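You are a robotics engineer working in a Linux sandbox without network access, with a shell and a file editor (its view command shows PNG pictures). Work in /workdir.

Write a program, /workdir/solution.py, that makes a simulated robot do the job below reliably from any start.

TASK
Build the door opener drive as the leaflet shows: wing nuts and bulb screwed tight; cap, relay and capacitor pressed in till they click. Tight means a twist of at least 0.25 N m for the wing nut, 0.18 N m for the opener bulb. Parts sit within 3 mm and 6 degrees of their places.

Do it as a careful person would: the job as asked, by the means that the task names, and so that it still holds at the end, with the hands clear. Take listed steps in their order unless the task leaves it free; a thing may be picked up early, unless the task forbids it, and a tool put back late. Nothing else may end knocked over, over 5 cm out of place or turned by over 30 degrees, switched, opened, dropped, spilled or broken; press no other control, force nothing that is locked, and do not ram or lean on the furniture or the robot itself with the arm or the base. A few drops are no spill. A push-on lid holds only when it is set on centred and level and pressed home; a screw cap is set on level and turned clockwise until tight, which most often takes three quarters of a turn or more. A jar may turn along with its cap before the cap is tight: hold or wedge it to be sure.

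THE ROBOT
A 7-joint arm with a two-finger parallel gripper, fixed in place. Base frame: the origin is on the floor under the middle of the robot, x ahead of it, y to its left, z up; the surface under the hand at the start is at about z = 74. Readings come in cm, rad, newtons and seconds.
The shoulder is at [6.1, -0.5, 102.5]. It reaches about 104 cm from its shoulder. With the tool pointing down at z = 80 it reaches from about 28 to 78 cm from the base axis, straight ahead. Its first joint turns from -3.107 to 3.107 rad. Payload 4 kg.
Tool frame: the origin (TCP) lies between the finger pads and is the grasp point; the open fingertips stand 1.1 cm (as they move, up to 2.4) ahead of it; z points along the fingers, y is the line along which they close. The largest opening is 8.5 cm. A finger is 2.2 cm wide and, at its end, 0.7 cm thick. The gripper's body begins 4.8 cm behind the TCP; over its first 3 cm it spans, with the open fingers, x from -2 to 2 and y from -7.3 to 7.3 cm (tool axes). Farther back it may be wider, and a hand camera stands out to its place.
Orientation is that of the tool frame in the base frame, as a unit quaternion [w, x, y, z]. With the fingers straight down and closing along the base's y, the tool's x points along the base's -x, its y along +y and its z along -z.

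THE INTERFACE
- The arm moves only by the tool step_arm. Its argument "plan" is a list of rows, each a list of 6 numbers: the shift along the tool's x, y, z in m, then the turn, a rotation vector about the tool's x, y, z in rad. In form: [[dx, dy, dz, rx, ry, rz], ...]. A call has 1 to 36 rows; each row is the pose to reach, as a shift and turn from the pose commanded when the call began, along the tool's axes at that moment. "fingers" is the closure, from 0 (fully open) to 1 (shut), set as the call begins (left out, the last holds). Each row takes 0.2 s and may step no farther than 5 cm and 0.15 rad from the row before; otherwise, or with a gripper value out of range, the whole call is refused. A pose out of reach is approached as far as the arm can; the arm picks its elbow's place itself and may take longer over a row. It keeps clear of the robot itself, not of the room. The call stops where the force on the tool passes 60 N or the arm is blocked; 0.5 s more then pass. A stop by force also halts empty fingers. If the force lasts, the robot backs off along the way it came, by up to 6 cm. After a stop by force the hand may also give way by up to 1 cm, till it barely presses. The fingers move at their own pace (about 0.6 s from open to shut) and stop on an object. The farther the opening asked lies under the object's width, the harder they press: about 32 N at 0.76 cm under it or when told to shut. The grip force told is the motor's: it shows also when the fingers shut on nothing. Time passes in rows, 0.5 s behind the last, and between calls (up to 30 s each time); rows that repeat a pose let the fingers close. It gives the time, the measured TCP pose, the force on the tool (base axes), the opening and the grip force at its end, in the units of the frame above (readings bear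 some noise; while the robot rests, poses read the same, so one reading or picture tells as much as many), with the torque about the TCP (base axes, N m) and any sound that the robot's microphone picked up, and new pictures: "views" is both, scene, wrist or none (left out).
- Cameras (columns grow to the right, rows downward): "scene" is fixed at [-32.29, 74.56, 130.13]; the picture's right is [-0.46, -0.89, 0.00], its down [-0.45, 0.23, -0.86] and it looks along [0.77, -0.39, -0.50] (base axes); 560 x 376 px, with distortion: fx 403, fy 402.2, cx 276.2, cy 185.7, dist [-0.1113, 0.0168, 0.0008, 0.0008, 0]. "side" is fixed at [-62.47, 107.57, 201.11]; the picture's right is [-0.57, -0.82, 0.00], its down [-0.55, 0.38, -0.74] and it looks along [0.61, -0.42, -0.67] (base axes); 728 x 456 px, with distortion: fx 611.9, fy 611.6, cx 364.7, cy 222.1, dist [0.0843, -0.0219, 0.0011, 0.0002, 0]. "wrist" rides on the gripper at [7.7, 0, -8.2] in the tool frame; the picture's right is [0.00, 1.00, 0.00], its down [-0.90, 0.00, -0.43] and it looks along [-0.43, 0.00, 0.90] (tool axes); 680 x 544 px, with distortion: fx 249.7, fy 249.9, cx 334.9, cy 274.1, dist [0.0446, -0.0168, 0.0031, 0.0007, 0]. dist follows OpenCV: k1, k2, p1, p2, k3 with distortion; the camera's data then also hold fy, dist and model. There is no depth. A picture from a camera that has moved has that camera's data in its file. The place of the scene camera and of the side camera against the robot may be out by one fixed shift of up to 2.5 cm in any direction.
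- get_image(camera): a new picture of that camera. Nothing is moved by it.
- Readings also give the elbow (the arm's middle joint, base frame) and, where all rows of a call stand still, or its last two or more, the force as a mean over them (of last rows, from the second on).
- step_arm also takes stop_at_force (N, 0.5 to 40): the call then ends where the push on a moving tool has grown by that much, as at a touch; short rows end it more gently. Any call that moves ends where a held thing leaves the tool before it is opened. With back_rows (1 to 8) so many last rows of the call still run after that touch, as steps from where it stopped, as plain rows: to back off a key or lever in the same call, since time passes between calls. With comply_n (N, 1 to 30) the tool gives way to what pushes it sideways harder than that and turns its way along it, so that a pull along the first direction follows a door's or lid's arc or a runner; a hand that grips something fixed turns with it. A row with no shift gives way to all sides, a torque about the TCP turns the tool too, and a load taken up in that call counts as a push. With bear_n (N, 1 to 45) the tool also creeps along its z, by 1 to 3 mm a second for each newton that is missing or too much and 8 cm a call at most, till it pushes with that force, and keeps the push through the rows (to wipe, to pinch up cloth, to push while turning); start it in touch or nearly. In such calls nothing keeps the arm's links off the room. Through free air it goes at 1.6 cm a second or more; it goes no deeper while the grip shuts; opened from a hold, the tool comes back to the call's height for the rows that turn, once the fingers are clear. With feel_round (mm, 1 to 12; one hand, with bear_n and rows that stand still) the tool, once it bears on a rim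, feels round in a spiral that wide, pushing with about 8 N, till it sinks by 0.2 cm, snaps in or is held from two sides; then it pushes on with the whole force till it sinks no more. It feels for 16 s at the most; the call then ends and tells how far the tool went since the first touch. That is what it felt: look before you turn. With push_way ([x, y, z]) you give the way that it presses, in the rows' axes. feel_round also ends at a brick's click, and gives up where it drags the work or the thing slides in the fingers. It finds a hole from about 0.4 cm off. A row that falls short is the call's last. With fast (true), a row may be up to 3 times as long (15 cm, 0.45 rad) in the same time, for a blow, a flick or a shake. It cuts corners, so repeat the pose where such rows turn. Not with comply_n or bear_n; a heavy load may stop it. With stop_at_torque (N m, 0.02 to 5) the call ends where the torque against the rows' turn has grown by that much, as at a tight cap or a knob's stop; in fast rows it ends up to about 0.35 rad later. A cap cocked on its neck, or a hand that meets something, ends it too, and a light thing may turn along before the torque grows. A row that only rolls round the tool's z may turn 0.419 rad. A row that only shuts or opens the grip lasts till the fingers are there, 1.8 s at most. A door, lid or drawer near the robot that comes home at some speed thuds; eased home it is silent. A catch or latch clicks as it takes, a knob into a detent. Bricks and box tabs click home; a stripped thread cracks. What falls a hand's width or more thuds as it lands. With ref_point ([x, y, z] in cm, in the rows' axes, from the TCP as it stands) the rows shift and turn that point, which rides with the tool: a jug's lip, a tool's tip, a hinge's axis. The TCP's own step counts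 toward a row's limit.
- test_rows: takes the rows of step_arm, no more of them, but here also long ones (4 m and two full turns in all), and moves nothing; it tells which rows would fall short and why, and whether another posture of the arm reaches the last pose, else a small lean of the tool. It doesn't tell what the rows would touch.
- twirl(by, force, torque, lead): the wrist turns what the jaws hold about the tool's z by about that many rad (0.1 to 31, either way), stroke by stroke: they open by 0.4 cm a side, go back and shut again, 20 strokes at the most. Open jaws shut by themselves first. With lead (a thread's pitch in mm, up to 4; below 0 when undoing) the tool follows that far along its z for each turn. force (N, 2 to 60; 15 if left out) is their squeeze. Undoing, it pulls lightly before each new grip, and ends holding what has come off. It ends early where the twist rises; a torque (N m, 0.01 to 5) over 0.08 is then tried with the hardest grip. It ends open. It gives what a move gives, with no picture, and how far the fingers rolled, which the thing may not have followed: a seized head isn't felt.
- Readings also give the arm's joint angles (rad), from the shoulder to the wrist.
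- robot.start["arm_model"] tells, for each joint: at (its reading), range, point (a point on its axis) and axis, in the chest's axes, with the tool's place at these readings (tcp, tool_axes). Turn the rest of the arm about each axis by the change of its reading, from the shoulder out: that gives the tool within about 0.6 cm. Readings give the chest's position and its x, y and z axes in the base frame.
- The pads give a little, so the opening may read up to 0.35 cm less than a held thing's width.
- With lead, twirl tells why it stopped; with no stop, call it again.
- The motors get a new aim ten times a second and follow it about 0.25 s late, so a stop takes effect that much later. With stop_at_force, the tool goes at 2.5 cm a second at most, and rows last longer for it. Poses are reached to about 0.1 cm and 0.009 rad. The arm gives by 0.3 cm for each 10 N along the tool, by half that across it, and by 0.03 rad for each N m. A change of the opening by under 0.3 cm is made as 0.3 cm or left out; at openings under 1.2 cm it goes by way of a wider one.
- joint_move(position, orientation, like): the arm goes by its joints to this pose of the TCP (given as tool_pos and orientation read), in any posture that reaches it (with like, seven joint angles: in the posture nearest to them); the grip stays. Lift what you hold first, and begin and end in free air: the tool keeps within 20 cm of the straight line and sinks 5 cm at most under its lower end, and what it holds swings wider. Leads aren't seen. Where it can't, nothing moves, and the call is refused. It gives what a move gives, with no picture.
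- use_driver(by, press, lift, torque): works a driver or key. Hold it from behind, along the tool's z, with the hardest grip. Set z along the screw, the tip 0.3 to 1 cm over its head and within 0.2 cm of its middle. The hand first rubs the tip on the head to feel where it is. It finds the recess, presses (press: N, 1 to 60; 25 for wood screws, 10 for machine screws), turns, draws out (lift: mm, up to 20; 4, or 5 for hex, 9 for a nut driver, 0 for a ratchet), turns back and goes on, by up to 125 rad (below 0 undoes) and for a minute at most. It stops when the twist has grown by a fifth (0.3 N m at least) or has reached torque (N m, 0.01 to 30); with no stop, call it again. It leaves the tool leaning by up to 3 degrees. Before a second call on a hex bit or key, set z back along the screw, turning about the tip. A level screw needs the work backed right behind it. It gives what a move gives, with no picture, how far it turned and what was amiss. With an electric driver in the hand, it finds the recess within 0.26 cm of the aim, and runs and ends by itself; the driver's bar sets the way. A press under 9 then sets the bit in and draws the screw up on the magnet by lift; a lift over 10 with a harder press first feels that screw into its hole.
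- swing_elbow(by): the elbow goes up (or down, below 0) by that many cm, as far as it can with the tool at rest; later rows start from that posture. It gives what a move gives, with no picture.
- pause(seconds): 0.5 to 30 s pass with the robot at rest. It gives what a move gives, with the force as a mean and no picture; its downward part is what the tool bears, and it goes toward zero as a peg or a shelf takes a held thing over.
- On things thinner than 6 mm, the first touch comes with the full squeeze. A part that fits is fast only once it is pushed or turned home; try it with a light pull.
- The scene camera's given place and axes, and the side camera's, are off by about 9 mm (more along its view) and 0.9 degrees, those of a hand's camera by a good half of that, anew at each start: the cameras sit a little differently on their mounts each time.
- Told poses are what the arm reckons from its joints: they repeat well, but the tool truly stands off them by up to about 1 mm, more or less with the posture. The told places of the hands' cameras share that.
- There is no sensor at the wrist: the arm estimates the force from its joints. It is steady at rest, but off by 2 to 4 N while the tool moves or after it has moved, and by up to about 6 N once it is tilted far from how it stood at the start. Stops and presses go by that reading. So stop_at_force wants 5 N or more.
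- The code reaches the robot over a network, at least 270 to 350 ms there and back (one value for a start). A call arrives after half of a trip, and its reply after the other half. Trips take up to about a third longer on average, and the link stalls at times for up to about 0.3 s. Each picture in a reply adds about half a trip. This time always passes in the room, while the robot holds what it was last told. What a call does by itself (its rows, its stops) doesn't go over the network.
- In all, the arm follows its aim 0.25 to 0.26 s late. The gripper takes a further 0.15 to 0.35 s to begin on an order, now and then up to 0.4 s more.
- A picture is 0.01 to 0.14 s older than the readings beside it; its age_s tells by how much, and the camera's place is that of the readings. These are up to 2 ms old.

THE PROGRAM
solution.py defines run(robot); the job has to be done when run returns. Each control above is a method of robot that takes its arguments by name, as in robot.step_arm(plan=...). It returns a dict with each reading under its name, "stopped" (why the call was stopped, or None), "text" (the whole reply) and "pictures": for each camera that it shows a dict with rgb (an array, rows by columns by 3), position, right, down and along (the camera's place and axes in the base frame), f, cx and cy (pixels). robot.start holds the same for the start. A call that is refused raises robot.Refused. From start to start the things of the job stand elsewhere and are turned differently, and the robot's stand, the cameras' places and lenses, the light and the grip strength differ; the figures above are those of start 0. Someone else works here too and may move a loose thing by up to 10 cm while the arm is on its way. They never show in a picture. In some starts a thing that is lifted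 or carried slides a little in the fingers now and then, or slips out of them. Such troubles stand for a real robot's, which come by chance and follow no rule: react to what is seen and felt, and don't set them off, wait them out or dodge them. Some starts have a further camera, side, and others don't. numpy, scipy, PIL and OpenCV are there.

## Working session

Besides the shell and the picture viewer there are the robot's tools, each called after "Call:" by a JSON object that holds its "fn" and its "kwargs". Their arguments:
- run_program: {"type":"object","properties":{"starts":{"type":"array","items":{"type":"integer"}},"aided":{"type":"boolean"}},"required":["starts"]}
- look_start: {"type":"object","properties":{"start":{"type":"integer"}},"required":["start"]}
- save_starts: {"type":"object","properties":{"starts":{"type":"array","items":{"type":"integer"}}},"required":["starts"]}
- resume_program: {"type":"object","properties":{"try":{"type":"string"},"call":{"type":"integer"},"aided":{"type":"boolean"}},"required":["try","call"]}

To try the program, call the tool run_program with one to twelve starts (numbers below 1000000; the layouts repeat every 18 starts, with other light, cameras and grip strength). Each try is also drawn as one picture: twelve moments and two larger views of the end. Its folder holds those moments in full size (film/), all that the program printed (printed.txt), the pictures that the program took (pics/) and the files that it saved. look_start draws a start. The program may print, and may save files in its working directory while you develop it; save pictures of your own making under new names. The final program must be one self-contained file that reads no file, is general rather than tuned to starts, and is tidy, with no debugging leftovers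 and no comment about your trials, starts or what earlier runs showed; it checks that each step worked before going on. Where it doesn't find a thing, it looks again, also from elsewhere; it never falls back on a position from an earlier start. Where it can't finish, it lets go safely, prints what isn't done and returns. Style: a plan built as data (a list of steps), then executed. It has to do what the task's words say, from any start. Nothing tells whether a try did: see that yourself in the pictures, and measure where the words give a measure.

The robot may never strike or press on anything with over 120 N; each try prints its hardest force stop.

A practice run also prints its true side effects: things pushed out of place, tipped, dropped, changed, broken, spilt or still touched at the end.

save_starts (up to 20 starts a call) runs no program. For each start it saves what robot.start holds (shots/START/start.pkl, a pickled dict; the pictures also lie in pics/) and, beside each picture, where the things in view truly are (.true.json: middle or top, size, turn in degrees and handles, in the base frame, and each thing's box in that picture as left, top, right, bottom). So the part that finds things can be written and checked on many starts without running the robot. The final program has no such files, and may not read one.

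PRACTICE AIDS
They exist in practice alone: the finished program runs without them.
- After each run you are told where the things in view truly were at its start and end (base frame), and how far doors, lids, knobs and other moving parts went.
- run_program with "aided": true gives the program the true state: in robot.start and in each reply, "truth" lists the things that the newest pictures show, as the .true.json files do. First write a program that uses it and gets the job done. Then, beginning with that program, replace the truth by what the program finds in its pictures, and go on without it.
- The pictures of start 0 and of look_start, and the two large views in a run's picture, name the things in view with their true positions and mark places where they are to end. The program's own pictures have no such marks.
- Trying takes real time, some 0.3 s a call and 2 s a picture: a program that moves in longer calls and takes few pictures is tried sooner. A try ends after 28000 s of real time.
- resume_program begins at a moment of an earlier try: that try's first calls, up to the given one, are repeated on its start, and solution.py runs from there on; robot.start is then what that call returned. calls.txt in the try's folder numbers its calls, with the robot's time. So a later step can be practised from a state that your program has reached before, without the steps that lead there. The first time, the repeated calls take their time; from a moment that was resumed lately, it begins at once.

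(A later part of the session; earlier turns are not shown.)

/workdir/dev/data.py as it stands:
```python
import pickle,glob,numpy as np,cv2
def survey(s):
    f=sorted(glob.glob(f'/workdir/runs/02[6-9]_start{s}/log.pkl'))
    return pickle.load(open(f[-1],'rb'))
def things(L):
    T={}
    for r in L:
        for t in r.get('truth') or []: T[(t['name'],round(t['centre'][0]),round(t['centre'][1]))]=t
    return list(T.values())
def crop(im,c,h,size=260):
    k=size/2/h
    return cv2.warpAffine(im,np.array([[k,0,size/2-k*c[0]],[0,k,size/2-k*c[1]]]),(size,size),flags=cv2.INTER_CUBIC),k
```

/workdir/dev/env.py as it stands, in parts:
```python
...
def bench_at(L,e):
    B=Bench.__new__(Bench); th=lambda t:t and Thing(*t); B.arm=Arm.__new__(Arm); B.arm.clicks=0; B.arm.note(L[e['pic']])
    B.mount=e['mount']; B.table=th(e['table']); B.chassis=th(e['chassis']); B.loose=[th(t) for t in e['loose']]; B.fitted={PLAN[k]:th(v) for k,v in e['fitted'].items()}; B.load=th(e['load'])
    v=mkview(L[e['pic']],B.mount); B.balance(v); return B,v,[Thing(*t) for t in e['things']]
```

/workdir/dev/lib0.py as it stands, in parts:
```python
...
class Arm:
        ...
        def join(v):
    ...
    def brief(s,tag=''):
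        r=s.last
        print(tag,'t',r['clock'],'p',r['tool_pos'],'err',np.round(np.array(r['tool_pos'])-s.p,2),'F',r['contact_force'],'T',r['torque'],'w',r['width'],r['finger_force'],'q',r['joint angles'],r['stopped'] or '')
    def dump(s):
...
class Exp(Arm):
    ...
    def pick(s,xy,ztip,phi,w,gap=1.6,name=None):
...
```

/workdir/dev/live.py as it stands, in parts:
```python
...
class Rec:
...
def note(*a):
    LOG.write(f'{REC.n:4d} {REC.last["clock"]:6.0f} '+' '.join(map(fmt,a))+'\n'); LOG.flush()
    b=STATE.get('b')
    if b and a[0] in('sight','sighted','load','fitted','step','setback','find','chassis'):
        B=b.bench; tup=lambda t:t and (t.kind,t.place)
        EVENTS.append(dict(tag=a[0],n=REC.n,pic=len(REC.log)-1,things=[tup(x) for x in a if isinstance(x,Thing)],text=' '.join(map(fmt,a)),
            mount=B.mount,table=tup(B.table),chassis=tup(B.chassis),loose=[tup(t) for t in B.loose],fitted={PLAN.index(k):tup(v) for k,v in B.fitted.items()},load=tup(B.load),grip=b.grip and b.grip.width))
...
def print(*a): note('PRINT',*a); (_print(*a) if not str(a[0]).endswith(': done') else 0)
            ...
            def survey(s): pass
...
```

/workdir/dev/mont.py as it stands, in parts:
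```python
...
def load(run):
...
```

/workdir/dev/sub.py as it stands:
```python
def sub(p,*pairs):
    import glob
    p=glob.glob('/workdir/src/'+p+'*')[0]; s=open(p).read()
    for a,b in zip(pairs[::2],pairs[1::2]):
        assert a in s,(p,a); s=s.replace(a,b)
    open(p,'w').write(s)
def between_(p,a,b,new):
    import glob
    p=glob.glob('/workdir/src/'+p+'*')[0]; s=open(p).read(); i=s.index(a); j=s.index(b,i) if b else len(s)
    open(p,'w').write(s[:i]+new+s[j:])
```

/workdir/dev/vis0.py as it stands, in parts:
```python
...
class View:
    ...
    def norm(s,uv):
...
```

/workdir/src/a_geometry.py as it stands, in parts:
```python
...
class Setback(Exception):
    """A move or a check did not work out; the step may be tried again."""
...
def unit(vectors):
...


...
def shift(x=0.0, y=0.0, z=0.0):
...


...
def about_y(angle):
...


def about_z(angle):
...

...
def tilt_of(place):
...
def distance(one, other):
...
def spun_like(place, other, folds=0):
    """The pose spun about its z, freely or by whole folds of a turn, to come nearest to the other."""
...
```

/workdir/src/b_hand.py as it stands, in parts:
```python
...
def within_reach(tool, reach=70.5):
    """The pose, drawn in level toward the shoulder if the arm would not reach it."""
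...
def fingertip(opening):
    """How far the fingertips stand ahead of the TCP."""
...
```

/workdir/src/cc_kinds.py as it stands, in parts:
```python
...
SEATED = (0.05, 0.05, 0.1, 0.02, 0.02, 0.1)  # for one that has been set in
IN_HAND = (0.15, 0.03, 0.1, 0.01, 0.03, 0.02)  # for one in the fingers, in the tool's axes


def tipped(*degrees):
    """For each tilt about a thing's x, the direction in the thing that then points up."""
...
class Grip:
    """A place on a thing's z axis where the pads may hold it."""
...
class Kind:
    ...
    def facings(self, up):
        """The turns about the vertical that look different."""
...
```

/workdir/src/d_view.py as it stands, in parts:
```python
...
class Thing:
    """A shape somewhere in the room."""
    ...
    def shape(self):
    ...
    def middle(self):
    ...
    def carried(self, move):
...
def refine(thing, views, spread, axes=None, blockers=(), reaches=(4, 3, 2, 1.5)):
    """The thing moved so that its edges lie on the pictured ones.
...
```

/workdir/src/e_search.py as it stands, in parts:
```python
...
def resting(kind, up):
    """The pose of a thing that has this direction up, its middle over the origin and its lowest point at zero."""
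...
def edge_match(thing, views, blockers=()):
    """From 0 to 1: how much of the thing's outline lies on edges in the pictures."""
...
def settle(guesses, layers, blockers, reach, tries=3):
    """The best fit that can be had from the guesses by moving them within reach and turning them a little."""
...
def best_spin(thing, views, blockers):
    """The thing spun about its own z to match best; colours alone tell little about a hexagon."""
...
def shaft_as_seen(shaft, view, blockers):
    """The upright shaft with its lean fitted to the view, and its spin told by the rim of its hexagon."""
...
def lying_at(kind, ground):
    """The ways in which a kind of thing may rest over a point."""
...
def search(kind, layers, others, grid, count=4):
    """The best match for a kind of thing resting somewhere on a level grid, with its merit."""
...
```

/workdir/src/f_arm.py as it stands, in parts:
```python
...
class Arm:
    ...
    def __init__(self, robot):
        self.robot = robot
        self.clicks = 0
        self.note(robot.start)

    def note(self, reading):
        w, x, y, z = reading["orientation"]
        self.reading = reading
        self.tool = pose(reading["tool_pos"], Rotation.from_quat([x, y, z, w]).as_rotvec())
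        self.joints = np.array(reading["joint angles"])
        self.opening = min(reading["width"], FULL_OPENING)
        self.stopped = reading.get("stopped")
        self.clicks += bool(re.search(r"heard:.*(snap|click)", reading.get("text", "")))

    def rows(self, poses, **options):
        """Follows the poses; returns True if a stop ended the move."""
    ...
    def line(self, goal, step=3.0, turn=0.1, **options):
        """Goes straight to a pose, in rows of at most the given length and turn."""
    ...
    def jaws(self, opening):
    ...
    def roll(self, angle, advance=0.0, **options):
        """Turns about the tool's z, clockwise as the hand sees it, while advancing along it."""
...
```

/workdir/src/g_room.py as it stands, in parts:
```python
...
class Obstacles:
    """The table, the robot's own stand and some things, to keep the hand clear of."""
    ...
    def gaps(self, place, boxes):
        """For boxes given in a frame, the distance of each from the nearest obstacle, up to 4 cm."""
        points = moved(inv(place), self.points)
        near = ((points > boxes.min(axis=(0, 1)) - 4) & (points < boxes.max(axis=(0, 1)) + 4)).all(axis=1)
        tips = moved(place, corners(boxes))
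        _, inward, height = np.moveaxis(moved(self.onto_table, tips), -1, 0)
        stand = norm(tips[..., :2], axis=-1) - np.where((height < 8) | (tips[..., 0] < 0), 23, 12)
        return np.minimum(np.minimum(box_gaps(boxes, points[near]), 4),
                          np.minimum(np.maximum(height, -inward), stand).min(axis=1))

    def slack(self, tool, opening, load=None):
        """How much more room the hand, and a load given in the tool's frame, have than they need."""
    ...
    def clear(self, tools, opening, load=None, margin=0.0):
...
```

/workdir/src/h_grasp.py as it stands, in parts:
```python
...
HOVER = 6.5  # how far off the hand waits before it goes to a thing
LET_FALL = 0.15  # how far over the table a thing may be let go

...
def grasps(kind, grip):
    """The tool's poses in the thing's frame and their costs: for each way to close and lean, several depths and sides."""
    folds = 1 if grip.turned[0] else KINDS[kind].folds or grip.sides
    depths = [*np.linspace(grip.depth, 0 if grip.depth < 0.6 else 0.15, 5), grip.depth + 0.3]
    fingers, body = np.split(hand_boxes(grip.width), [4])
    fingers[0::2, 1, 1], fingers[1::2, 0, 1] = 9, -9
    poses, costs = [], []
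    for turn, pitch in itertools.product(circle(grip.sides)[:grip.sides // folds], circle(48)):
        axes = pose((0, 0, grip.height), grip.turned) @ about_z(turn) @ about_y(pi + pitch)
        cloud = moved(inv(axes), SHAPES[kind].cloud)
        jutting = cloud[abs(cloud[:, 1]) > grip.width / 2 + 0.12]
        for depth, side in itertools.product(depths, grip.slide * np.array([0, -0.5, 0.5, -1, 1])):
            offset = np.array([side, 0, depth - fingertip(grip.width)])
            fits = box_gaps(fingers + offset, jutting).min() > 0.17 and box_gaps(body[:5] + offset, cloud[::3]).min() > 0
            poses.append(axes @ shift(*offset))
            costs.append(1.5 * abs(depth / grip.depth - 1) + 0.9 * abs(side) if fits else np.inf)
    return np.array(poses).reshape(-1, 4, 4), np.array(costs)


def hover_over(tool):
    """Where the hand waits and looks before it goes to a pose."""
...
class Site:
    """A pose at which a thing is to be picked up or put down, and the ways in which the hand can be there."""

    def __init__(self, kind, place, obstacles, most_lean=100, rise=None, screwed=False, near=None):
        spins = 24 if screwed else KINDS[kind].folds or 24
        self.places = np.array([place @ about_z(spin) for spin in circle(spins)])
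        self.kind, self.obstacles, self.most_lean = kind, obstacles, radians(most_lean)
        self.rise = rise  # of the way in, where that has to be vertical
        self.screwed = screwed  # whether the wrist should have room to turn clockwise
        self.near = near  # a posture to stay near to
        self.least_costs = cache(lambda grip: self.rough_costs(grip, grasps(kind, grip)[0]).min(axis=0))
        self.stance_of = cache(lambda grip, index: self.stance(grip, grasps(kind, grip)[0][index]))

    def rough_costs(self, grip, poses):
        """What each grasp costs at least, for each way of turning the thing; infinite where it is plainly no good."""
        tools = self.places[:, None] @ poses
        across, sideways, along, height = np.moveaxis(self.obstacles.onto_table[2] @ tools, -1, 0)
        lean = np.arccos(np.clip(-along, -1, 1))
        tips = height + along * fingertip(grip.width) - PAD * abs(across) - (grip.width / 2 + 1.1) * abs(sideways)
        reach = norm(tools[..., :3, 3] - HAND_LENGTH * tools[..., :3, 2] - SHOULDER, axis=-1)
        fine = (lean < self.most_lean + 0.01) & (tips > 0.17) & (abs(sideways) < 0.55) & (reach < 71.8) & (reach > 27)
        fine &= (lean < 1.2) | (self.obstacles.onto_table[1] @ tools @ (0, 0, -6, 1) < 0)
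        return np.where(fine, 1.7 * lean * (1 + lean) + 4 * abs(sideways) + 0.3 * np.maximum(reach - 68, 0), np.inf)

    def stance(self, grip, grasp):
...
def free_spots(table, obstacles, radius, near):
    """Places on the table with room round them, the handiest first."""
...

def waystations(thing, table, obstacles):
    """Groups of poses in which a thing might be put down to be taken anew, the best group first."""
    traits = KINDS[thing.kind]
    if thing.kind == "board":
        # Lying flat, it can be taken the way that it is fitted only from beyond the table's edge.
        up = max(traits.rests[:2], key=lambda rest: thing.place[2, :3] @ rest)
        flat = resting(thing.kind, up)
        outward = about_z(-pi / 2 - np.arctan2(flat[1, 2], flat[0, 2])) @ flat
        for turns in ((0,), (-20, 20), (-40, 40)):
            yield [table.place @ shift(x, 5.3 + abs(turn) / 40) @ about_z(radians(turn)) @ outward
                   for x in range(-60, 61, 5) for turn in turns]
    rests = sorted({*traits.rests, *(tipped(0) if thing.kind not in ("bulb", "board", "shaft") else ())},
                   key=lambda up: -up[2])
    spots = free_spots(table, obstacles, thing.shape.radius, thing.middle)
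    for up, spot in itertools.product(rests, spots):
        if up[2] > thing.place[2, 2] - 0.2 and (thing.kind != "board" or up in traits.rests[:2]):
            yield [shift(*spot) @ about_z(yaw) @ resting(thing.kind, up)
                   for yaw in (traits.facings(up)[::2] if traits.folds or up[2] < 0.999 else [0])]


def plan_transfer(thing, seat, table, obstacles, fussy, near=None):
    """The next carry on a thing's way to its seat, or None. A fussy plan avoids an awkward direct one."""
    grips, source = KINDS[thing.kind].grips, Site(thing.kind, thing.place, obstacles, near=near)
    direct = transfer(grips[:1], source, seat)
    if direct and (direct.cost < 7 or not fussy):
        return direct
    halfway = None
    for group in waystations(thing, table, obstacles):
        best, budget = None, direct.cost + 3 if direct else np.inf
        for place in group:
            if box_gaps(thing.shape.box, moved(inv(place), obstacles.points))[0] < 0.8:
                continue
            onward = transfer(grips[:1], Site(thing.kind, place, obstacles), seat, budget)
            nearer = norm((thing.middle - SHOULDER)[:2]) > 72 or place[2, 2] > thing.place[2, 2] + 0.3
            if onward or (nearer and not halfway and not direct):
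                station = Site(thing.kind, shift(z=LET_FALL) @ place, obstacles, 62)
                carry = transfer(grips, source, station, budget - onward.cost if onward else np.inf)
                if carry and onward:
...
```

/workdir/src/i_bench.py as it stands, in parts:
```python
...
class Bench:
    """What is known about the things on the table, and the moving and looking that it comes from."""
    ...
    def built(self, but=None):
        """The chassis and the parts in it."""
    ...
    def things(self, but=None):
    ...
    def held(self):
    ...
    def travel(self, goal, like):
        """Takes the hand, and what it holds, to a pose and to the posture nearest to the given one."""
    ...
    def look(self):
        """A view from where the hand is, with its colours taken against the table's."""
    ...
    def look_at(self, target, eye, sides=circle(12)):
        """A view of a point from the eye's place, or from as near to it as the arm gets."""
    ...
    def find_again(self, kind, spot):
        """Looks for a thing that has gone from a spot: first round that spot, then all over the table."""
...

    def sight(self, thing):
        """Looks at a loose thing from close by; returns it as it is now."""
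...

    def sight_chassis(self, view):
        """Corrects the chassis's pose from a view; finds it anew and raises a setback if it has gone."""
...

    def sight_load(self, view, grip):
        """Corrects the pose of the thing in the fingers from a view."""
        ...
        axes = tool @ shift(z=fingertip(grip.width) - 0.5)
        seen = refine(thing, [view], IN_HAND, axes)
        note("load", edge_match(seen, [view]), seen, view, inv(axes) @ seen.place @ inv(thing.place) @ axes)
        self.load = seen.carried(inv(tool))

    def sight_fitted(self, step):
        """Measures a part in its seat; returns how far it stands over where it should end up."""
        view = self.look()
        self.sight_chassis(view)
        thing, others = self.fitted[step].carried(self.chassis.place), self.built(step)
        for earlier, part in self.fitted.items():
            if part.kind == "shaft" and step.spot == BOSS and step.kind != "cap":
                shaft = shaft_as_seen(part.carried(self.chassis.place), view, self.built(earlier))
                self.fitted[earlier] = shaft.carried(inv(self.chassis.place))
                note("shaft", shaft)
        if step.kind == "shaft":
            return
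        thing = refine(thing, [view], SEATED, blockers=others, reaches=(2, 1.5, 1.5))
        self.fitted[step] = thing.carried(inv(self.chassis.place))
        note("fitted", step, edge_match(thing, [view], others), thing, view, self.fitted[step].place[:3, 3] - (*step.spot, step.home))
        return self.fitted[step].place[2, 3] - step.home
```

View /workdir/pics/a.png

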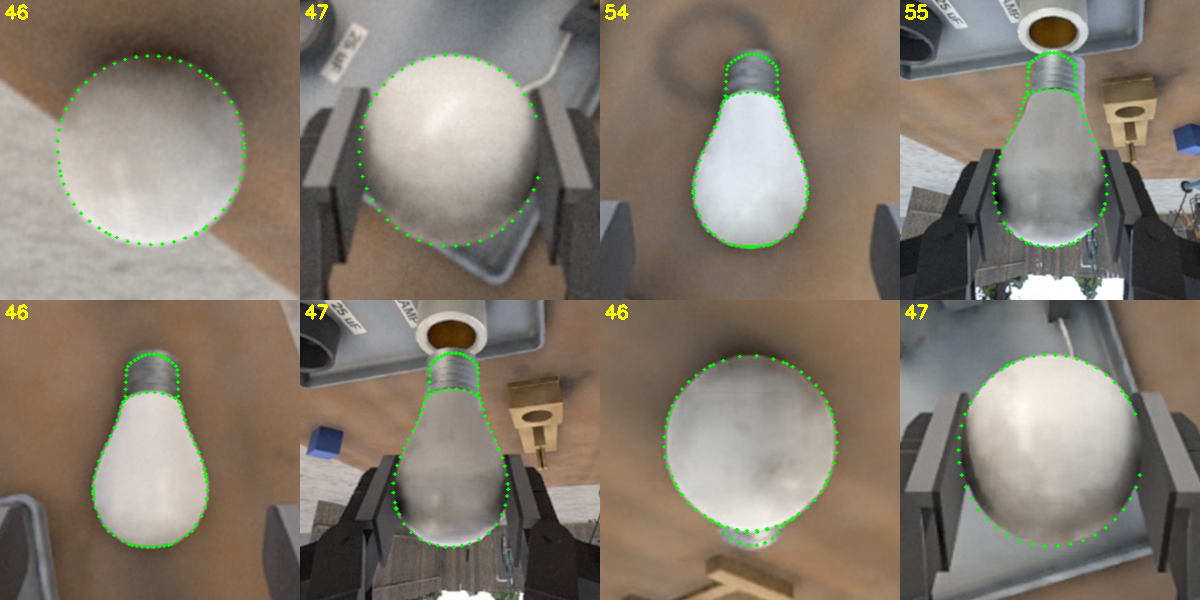

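```bash
cd /workdir; cp -r src dev/src_029; cat > /tmp/e.py <<'E'
exec(open('/workdir/dev/sub.py').read())
sub('f_arm',
'''        self.clicks = 0
        self.note(robot.start)

    def note(self, reading):''','''        self.clicked = False  # whether a click has been heard since this was last reset
        self.read(robot.start)

    def read(self, reading):''',
'''        self.clicks += bool(re.search(r"heard:.*(snap|click)", reading.get("text", "")))
''','''        self.clicked |= bool(re.search(r"heard:.*(snap|click)", reading.get("text", "")))
        if "left the tool" in (self.stopped or ""):
            raise Setback("the part has slipped out of the fingers")
''','self.note(','self.read(')
sub('g_room','''        stand = norm(tips[..., :2], axis=-1) - np.where((height < 8) | (tips[..., 0] < 0), 23, 12)
''','''        own_foot = norm(tips[..., :2], axis=-1) < np.where((height < 8) | (tips[..., 0] < 0), 23, 12)
''','np.minimum(np.maximum(height, -inward), stand).min(axis=1))','np.where(own_foot, -1, np.maximum(height, -inward)).min(axis=1))')
sub('h_grasp',
'''LET_FALL = 0.15''','''LINE_OF_SIGHT = unit(np.array([-7.7, 0.0, 9.2]))  # from the wrist camera to the fingertips
LET_FALL = 0.15''',
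'''        jutting = cloud''','''        end_on = 25 * max(abs(axes[2, :3] @ LINE_OF_SIGHT) - 0.85, 0) * (SHAPES[kind].box[0, 1, 2] > 5)
        jutting = cloud''',
'costs.append(1.5 * abs(depth / grip.depth - 1) + 0.9 * abs(side) if fits','costs.append(1.5 * abs(depth / grip.depth - 1) + 0.9 * abs(side) + end_on if fits',
'screwed=False, near=None):','screwed=False, near=None, shunned=()):',
'''        self.least_costs =''','''        self.shunned = shunned  # tool poses that have been tried in vain
        self.least_costs =''',
'''        return np.where(fine, 1.7 * lean * (1 + lean) + 4 * abs(sideways) + 0.3 * np.maximum(reach - 68, 0), np.inf)
''','''        costs = 1.7 * lean * (1 + lean) + 4 * abs(sideways) + 0.3 * np.maximum(reach - 68, 0)
        for tool in self.shunned:
            costs += 3 * (norm((tools - tool)[..., :3, :3], axis=(-2, -1)) < 0.45)
        return np.where(fine, costs, np.inf)
''',
'''def plan_transfer(thing, seat, table, obstacles, fussy, near=None):''','''def plan_transfer(thing, source, seat, table, fussy):''',
'''    grips, source = KINDS[thing.kind].grips, Site(thing.kind, thing.place, obstacles, near=near)
''','''    grips, obstacles = KINDS[thing.kind].grips, source.obstacles
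''')
between_('i_bench','    def sight(self, thing):','    def sight_chassis','''    def sight(self, thing, view):
        """Finds a loose thing anew in a view from close by; returns it as it is now."""
        others, traits = self.things(thing), KINDS[thing.kind]
        self.loose.remove(thing)
        if thing.kind == "shaft" and tilt_of(thing.place) < 0.3:
            seen = shaft_as_seen(thing, view, others)
            merit = edge_match(seen, [view], others)
        else:
            layers = self.layers([view], others)
            merit, seen = settle([thing], layers, others, 1.2)
            if traits.spread == FLAT or merit < FOUND:
                guesses = [thing, *lying_at(thing.kind, (*thing.middle[:2], self.table.place[2, 3]))]
                merit, seen = max((merit + 0.02, seen), settle(guesses, layers, others, 1.6), key=first)
            spread = FLAT
            if norm(seen.middle - thing.middle) < 0.6 and thing.views and (traits.spread != FLAT or tilt_of(thing.place) > 1):
                seen, spread = refine(thing, [view, *thing.views], traits.spread, blockers=others), SLID
            elif thing.kind in KEYED:
                seen = best_spin(seen, [view], others)
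            seen = refine(seen, [view], spread, blockers=others, reaches=(2, 1.5))
        note("sight", thing.kind, merit, seen, view)
        if merit < FOUND:
            raise Setback(f"the {thing.kind} is no longer where it was")
        self.loose.append(seen)
        return seen

''')
sub('cc_kinds','''LEVEL = ''','''SLID = (1, 1, 0.02, 0.002, 0.002, 0.02)  # for one whose turn is known better than its place
LEVEL = ''')
sub('i_bench','''        seen = refine(thing, [view], IN_HAND, axes)
''','''        seen = refine(thing, [view], BALL_IN_HAND if thing.kind == "bulb" else IN_HAND, axes, reaches=(7, 5, 3, 2, 1.5))
''')
sub('cc_kinds','''in the tool's axes
''','''in the tool's axes
BALL_IN_HAND = (0.15, 0.03, 0.1, 0.06, 0.06, 0.06)  # for one that the fingers do not set straight
''')
E
python3 /tmp/e.py
cat > src/l_builder.py <<'E'


# ---------------------------------------------------------------------------------------- building

TOUCH = 8  # N; a rise in force that tells of contact
STUCK = 0.4  # how far short of its seat a part has to stop to count as stuck
ATTEMPTS = 9


class Builder:
    """Carries out the steps of the plan."""

    def __init__(self, robot):
        self.arm = Arm(robot)
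        self.bench = Bench(self.arm)
        self.grip = None  # by which the load is held
        self.last_seen = None  # where the part in work was last known to be
        self.shunned = []  # grasps that have failed in this step

    # Getting a part into the fingers.

    def seat(self, step, obstacles):
        return Site(step.kind, self.bench.seat(step), obstacles,
                    step.lean + 40 * obstacles.leeway, step.entry - step.set_down + 2.5, step.screwed)

    def plan(self, part, step, fussy, near=None):
        """The next carry for a part; the hand may brush against other things where there is no other way."""
        for leeway in (0.0, 0.25, 0.5):
            obstacles = self.bench.obstacles(part, leeway)
            source = Site(part.kind, part.place, obstacles, near=near, shunned=self.shunned)
            carry = plan_transfer(part, source, self.seat(step, obstacles), self.bench.table, fussy)
            if carry:
                return carry
        raise Setback(f"there is no way to grasp the {part.kind}")

    def close_on(self, stance, grip):
        """Goes to a thing from the waiting pose and grips it."""
        arm = self.arm
        if arm.line(stance.tool, 0.5, stop_at_force=TOUCH + 2) and distance(arm.tool, stance.tool) > 0.35:
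            raise Setback("the fingers met something on their way")
        arm.jaws(0)
        note("width", arm.opening, grip.width, distance(arm.tool, stance.tool))
        if abs(arm.opening - grip.width) > 0.35:
            raise Setback(f"the fingers closed to {arm.opening:.2f} cm instead of {grip.width:.2f} cm")
        self.grip = grip

    def hover(self, stance):
        self.arm.jaws(stance.opening)
        self.shunned.append(stance.tool)
        self.bench.travel(hover_over(stance.tool), stance.joints)
        self.shunned.pop()

    def take(self, part, step, fussy):
        """Picks a part up; returns the carry that the grasp was chosen for."""
        arm, bench = self.arm, self.bench
        self.last_seen = part.middle
        if tilt_of(part.place) > 1:
            part = bench.sight(part, bench.look_at(part.middle, part.middle + 24 * UP))
        carry = self.plan(part, step, fussy)
        for _ in range(3):
            self.hover(carry.pick)
            part = bench.sight(part, bench.look())
            carry = self.plan(part, step, fussy, arm.joints)
            if abs(carry.pick.joints - arm.joints).max() < 0.7 and distance(hover_over(carry.pick.tool), arm.tool) < 3:
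                break
        note("carry", carry)
        self.hover(carry.pick)
        self.shunned.append(carry.pick.tool)
        self.close_on(carry.pick, carry.grip)
        self.shunned.pop()
        bench.loose.remove(part)
        bench.load = Thing(part.kind, inv(arm.tool) @ carry.pick.place)
        arm.line(within_reach(shift(z=6) @ arm.tool, 72), 1.2)
        self.check_hold()
        return carry

    def check_hold(self):
        if self.arm.opening < max(self.grip.width - 0.6, 0.2):
            raise Setback(f"the {self.bench.load.kind} has slipped out of the fingers")

    def let_go(self, opening, way_out):
        """Opens the fingers and draws the hand away; returns the thing as it was left."""
        thing, self.bench.load = self.bench.held()[0], None
        self.last_seen = thing.middle
        self.arm.jaws(opening)
        self.arm.line(way_out, 1.2)
        return thing

    def put_down(self, stance):
        """Sets the load down on the table; returns it."""
        self.bench.travel(within_reach(shift(z=4) @ stance.tool, 72), stance.joints)
        self.check_hold()
        self.arm.line(stance.tool, 0.25, stop_at_force=TOUCH)
        thing = self.let_go(stance.opening, hover_over(self.arm.tool))
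        self.bench.loose.append(Thing(thing.kind, shift(z=-LET_FALL) @ stance.place))
        return self.bench.loose[-1]

    def set_aside(self):
        """Puts the load down wherever there is room for it."""
        bench, obstacles = self.bench, self.bench.obstacles()
        for place in itertools.chain(*resting_places(bench.held()[0], bench.table, obstacles)):
            site = Site(bench.load.kind, shift(z=LET_FALL) @ place, obstacles, 62)
            stance = site.stance(self.grip, inv(bench.load.place))
            if stance:
                return self.put_down(stance)
        raise Setback(f"there is no place to put the {bench.load.kind} down")

    def fetch(self, step):
        """Gets the step's part into the fingers the way that it is fitted, if need be by way of the table."""
        parts = [thing for thing in self.bench.loose if thing.kind == step.kind]
        part = min(parts, key=lambda thing: norm(thing.middle - SHOULDER), default=None)
        part = part or self.bench.find_again(step.kind, self.last_seen)
        for carries in range(5):
            carry = self.take(part, step, fussy=not carries)
            if carry.to_seat:
                return
            part = self.put_down(carry.put)
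        raise Setback(f"the {step.kind} cannot be brought into the right grasp")

    # Setting it in.

    def aim(self, step):
        """Brings the load over its seat and measures both; returns the hand's stance at the seat."""
        bench = self.bench
        for _ in range(3):
            stances = (self.seat(step, bench.obstacles(leeway=leeway)).stance(self.grip, inv(bench.load.place))
                       for leeway in (0.05, 0.25, 0.5))
            stance = next(filter(None, stances), None)
            if not stance:
                self.set_aside()
                raise Setback(f"the {step.kind} cannot be set in as it was held")
            above = shift(z=step.entry - step.set_down + 1.8) @ stance.tool
            bench.travel(above, stance.joints)
            self.check_hold()
            view = bench.look()
            bench.sight_load(view, self.grip)
            bench.sight_chassis(view)
            place = spun_like(bench.seat(step), stance.place, step.folds)
            stance = replace(stance, place=place, tool=place @ inv(bench.load.place))
            if norm((stance.tool - above)[:2, 3]) < 0.5:
                break
        return stance

    def lower(self, tool, height, force=TOUCH):
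        """Goes down under a pose till it meets something or is just past a height; returns how far short it is."""
        self.arm.line(shift(z=height - 0.3 - tool[2, 3]) @ tool, 0.2, stop_at_force=force)
        note("lowered", self.arm.tool[2, 3] - height, self.arm.stopped, self.arm.reading["contact_force"], self.arm.clicked)
        return self.arm.tool[2, 3] - height

    def set_in(self, step):
        """Lowers the load into its seat, feeling for the way where it gets stuck; returns the opening to let go with."""
        arm = self.arm
        stance = self.aim(step)
        depth, height = step.entry - step.set_down, stance.tool[2, 3]
        above = shift(z=depth + 0.6) @ stance.tool
        arm.line(above, 0.7)
        arm.clicked = False
        short = self.lower(above, height)
        for twist in (0, 0.2, -0.2, 0.45) if step.kind in KEYED else (0, 0):
            if short > STUCK and twist:
                axis = stance.place @ about_z(twist) @ inv(stance.place)
                anew = shift(z=short - depth) @ axis @ above
                arm.line(anew, 0.4)
                short = self.lower(anew, height)
            if short > STUCK:
                arm.rows([arm.tool] * 4, bear_n=10, feel_round=4, push_way=(-arm.tool[2, :3]).tolist())
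                note("felt", arm.tool[2, 3] - height, (arm.tool - above)[:2, 3], arm.stopped)
                if norm((arm.tool - above)[:2, 3]) > 0.8:
                    break
                short = self.lower(arm.tool, height)
        if short > STUCK:
            arm.line(shift(z=above[2, 3] + 1.2 - arm.tool[2, 3]) @ arm.tool, 0.7)
            raise Setback(f"the {step.kind} does not go into its seat")
        return stance.opening

    def leave(self, step, opening, height):
        """Lets go of a part that stands at a height in its seat, rises, and checks it by sight."""
        bench = self.bench
        thing = self.let_go(opening, shift(z=HOVER) @ self.arm.tool)
        bench.fitted[step] = Thing(step.kind, spun_like(shift(*step.spot, height), inv(bench.chassis.place) @ thing.place))
        bench.sight_fitted(step)

    # Fastening it.

    def stand_over(self, step, grip, grasp):
        """Brings the upright hand over a part in its seat; returns the stance at it."""
        bench = self.bench
        place = bench.chassis.place @ bench.fitted[step].place
        site = Site(step.kind, place, bench.obstacles(step, 0.1), 3, HOVER, grip.sides == 24, self.arm.joints)
        stance = site.stance(grip, grasp)
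        if not stance:
            raise Setback(f"there is no room for the hand at the {step.name}")
        self.arm.jaws(stance.opening if grip.width else 0)
        bench.travel(shift(z=4) @ stance.tool, stance.joints)
        return stance

    def press(self, step):
        """Pushes a part in with the shut fingertips till it clicks."""
        top = SHAPES[step.kind].box[0, 1, 2]
        stance = self.stand_over(step, Grip(0, top, 0), shift(z=top + fingertip(0)) @ about_y(pi))
        self.arm.line(shift(z=1.5) @ stance.tool, 1)
        self.lower(stance.tool, stance.tool[2, 3] - 1.0, 32)
        self.arm.line(shift(z=HOVER) @ stance.tool, 1.2)
        self.arm.jaws(4)
        self.bench.sight_fitted(step)
        if not self.arm.clicked:
            raise Setback(f"the {step.name} has not clicked")

    def regrip(self, step):
        """Grips a part in its seat from straight above."""
        grip = KINDS[step.kind].grips[0]
        stance = self.stand_over(step, grip, shift(z=grip.height - grip.depth + fingertip(grip.width)) @ about_y(pi))
        self.close_on(stance, grip)
        self.bench.load = Thing(step.kind, inv(self.arm.tool) @ stance.place)

    def twist(self):
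        """The torque that the hand feels against turning clockwise."""
        return self.arm.reading["torque"][2]

    def screw(self, step):
        """Turns the part in the fingers clockwise, half a turn at a time, till it is tight."""
        arm, thread = self.arm, step.fastening
        for _ in range(thread.most_strokes):
            if arm.joints[6] < -1.5:
                arm.jaws(thread.opening)
                arm.roll(-pi)
                arm.jaws(0)
                self.check_hold()
            angle, idle = min(pi, arm.joints[6] + 2.85), self.twist()
            stopped = arm.roll(angle, thread.pitch * angle / 2 / pi, stop_at_torque=0.75 * thread.torque)
            note("stroke", angle, idle, self.twist(), arm.stopped, arm.opening, arm.reading["contact_force"], arm.tool[2, 3])
            for _ in range(12 * stopped):
                arm.roll(0.03)
                note("snug", self.twist() - idle, arm.opening)
                if self.twist() - idle > thread.torque:
                    return
        raise Setback(f"the {step.name} does not get tight")

    def fit(self, step):
        """Takes the step's part from where it is now to where it is to end up."""
        arm, bench = self.arm, self.bench
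        if step not in bench.fitted:
            if not bench.load:
                self.fetch(step)
            opening = self.set_in(step)
            if isinstance(step.fastening, Press) and not arm.clicked:
                self.lower(arm.tool, arm.tool[2, 3] - 0.8, step.fastening.held)
            if not step.screwed:
                self.leave(step, opening, step.home)
            elif tilt_of(arm.tool) < pi - 0.1:
                self.leave(step, opening, step.set_down)
        if step.screwed:
            if not bench.load:
                self.regrip(step)
            self.screw(step)
            self.leave(step, step.fastening.opening, step.home)
        elif step.fastening and not arm.clicked:
            self.press(step)

    def recover(self):
        """Frees the hand after a setback; a part that is still in the fingers stays there."""
        arm, bench = self.arm, self.bench
        if bench.load:
            self.last_seen = bench.held()[0].middle
            with suppress(Setback):
                arm.jaws(0)
                return self.check_hold()
        bench.load = None
        arm.jaws(max(arm.opening + 1.2, 3))
        if bench.obstacles().slack(arm.tool, arm.opening) < 2:
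            arm.line(hover_over(arm.tool), 1.2)

    def carry_out(self, step):
        """Does one step of the plan, trying again after a setback."""
        self.shunned.clear()
        for attempt in range(ATTEMPTS):
            try:
                return self.fit(step)
            except Setback as setback:
                print(f"{step.name}: {setback}")
                note("setback", attempt)
                self.recover()
        raise Setback(f"the {step.name} could not be fitted")

    def withdraw(self):
        """Puts down what the hand may still hold, and takes the hand up clear of everything."""
        if self.bench.load:
            with suppress(Setback):
                self.set_aside()
        self.arm.line(within_reach(shift(z=max(TABLE_HEIGHT + 28 - self.arm.tool[2, 3], 0)) @ self.arm.tool), 2)


def run(robot):
    builder, steps_left = Builder(robot), list(PLAN)
    try:
        builder.bench.survey()
        while steps_left:
            note("step", steps_left[0].name)
            builder.carry_out(steps_left[0])
            print(f"{steps_left.pop(0).name}: done")
    except Setback as setback:
        print(f"Stopped, since {setback}. Not done: {', '.join(step.name for step in steps_left)}.")
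    builder.withdraw()
E
cat > /tmp/e.py <<'E'
exec(open('/workdir/dev/sub.py').read())
between_('h_grasp','def waystations','def plan_transfer','''def resting_places(thing, table, obstacles):
    """Groups of free poses on the table for a thing, those in which it is most nearly upright first."""
    traits = KINDS[thing.kind]
    rests = {*traits.rests[:2]} if thing.kind == "board" else {*traits.rests}
    rests |= set() if thing.kind in ("bulb", "board", "shaft") else {*tipped(0)}
    spots = free_spots(table, obstacles, thing.shape.radius, thing.middle)
    for up, spot in itertools.product(sorted(rests, key=lambda up: -up[2]), spots):
        yield [shift(*spot) @ about_z(yaw) @ resting(thing.kind, up)
               for yaw in (traits.facings(up)[::2] if traits.folds or up[2] < 0.999 else [0])]


def waystations(thing, table, obstacles):
    """Groups of poses in which a thing might be put down to be taken anew, the best group first."""
    if thing.kind == "board":
        # Lying flat, it can be taken the way that it is fitted only from beyond the table's edge.
        flat = resting(thing.kind, max(KINDS[thing.kind].rests[:2], key=lambda up: thing.place[2, :3] @ up))
        outward = about_z(-pi / 2 - np.arctan2(flat[1, 2], flat[0, 2])) @ flat
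        for turns in ((0,), (-20, 20), (-40, 40)):
            yield [table.place @ shift(x, 5.3 + abs(turn) / 40) @ about_z(radians(turn)) @ outward
                   for x in range(-60, 61, 5) for turn in turns]
    yield from (group for group in resting_places(thing, table, obstacles) if group[0][2, 2] > thing.place[2, 2] - 0.2)


''')
between_('i_bench','    def sight_fitted','@@@' if 0 else None,'''    def sight_fitted(self, step):
        """Measures a part in its seat; raises a setback if it is not there."""
        view = self.look()
        self.sight_chassis(view)
        for earlier, part in self.fitted.items():
            if part.kind == "shaft" and step.spot == BOSS and step.kind != "cap":
                shaft = shaft_as_seen(part.carried(self.chassis.place), view, self.built(earlier))
                self.fitted[earlier] = shaft.carried(inv(self.chassis.place))
                note("shaft", shaft)
        thing, others = self.fitted[step].carried(self.chassis.place), self.built(step)
        if step.kind != "shaft":
            thing = refine(thing, [view], SEATED, blockers=others, reaches=(2, 1.5, 1.5))
        self.fitted[step], merit = thing.carried(inv(self.chassis.place)), edge_match(thing, [view], others)
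        note("fitted", step, merit, thing, view, self.fitted[step].place[:3, 3] - (*step.spot, step.home))
        if merit < 0.25:
            del self.fitted[step]
            raise Setback(f"the {step.kind} is not seen in its seat")
''')
E
python3 /tmp/e.py; sed -i 's/B.arm.clicks=0; B.arm.note(/B.arm.clicked=False; B.arm.read(/' dev/env.py; sed -i "s/'sight','sighted','load'/'sight','load'/" dev/live.py
cat > /tmp/p.py <<'E'
exec(open('/workdir/dev/env.py').read())
F=pickle.load(open('/workdir/dev/found.pkl','rb'))
for s in eval(sys.argv[1]):
    T=[Thing(*f) for f in F[s]]; tb=T.pop(); ch=T[0]; line=[]
    for st in PLAN:
        th=[t for t in T if t.kind==st.kind and not hasattr(t,'done')][0]; T.remove(th)
        if th.kind=='cap': th.place=shift(*th.middle[:2],ch.place[2,3])
        sc=isinstance(st.fastening,Screw); z=st.set_down
        txt=''; t0=time.time(); r=norm((th.middle-SHOULDER)[:2])
        for k in range(4):
            for lw in (0,0.25,0.5):
                ob=Obstacles(tb,T,lw)
                seat=Site(st.kind,ch.place@shift(*st.spot,z),ob,st.lean+40*lw,st.entry-z+2.5,sc)
                tr=plan_transfer(th,Site(th.kind,th.place,ob),seat,tb,k==0)
                if tr: break
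                txt+='!'
            else: txt+=' FAIL'; break
            ln=lambda t:round(np.degrees(np.arccos(np.clip(-t.tool[2,2],-1,1))))
            vis=abs((inv(tr.put.place)@tr.put.tool)[2,:3]@LINE_OF_SIGHT)
            txt+=f'[{ln(tr.pick)}>{ln(tr.put)} c{tr.cost:.1f}{" E" if vis>0.87 else ""}]'
            th=Thing(th.kind,shift(z=-LET_FALL)@tr.put.place)
            if tr.to_seat: break
        th=Thing(th.kind,ch.place@shift(*st.spot,st.home)); th.done=1; T.append(th)
        if st.kind in sys.argv[2:] or '!' in txt or (len(sys.argv)==2 and (txt.count('[')!=1 or tr.cost>1.5)): line.append(f'{st.kind}({r:.0f}){txt}{time.time()-t0:.0f}s')
    print(s,' '.join(line),flush=True)
E
(timeout 550 python3 /tmp/p.py "range(0,18,2)" bulb capacitor > /tmp/p0.txt 2>&1 &  timeout 550 python3 /tmp/p.py "range(1,18,2)" bulb capacitor > /tmp/p1.txt 2>&1; wait); cat /tmp/p0.txt /tmp/p1.txt
```

```text
0 bulb(43)[42>38 c4.5]0s capacitor(39)[37>53 c7.0][0>0 c0.0]2s
2 bulb(36)[42>38 c4.7]0s capacitor(42)[60>30 c5.6]0s
4 bulb(47)[42>37 c5.2]1s capacitor(69)[8>7 c0.6][60>30 c5.4]2s
6 bulb(55)[42>37 c4.5]0s capacitor(40)[0>0 c0.0][60>30 c5.3]1s
8 bulb(38)[42>38 c5.0]0s capacitor(55)[33>60 c11.8 E][0>0 c0.0]1s
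10 bulb(74)[15>3 c1.7][42>37 c4.4]1s capacitor(39)[45>45 c6.0]0s
Traceback (most recent call last):
  File "/tmp/p.py", line 4, in <module>
    T=[Thing(*f) for f in F[s]]; tb=T.pop(); ch=T[0]; line=[]
                          ~^^^
KeyError: 12
1 bulb(50)[42>38 c4.7]0s capacitor(64)[0>0 c0.0][60>30 c5.5]2s
3 bulb(40)[42>38 c4.8]0s capacitor(84)[38>7 c3.0][60>30 c5.4]5s
5 bulb(84)[32>32 c3.8][42>37 c4.7]3s capacitor(56)[52>38 c5.3]0s
7 bulb(84)[30>3 c4.8][42>37 c4.4]1s capacitor(48)[60>30 c5.4]0s
9 bulb(64)[3>3 c0.6][42>37 c4.4]2s capacitor(39)[60>30 c5.5]0s
11 bulb(73)[17>18 c1.6][42>38 c4.5]1s capacitor(51)[30>60 c7.1][0>0 c0.0]2s
13 bulb(69)[43>38 c4.6]0s capacitor(47)[45>45 c6.1]0s
15 bulb(70)[35>45 c6.7]0s capacitor(55)[60>30 c5.6]1s
17 bulb(66)[2>3 c0.2][42>38 c4.5]1s capacitor(79)[22>7 c1.2][60>30 c5.4]2s
```

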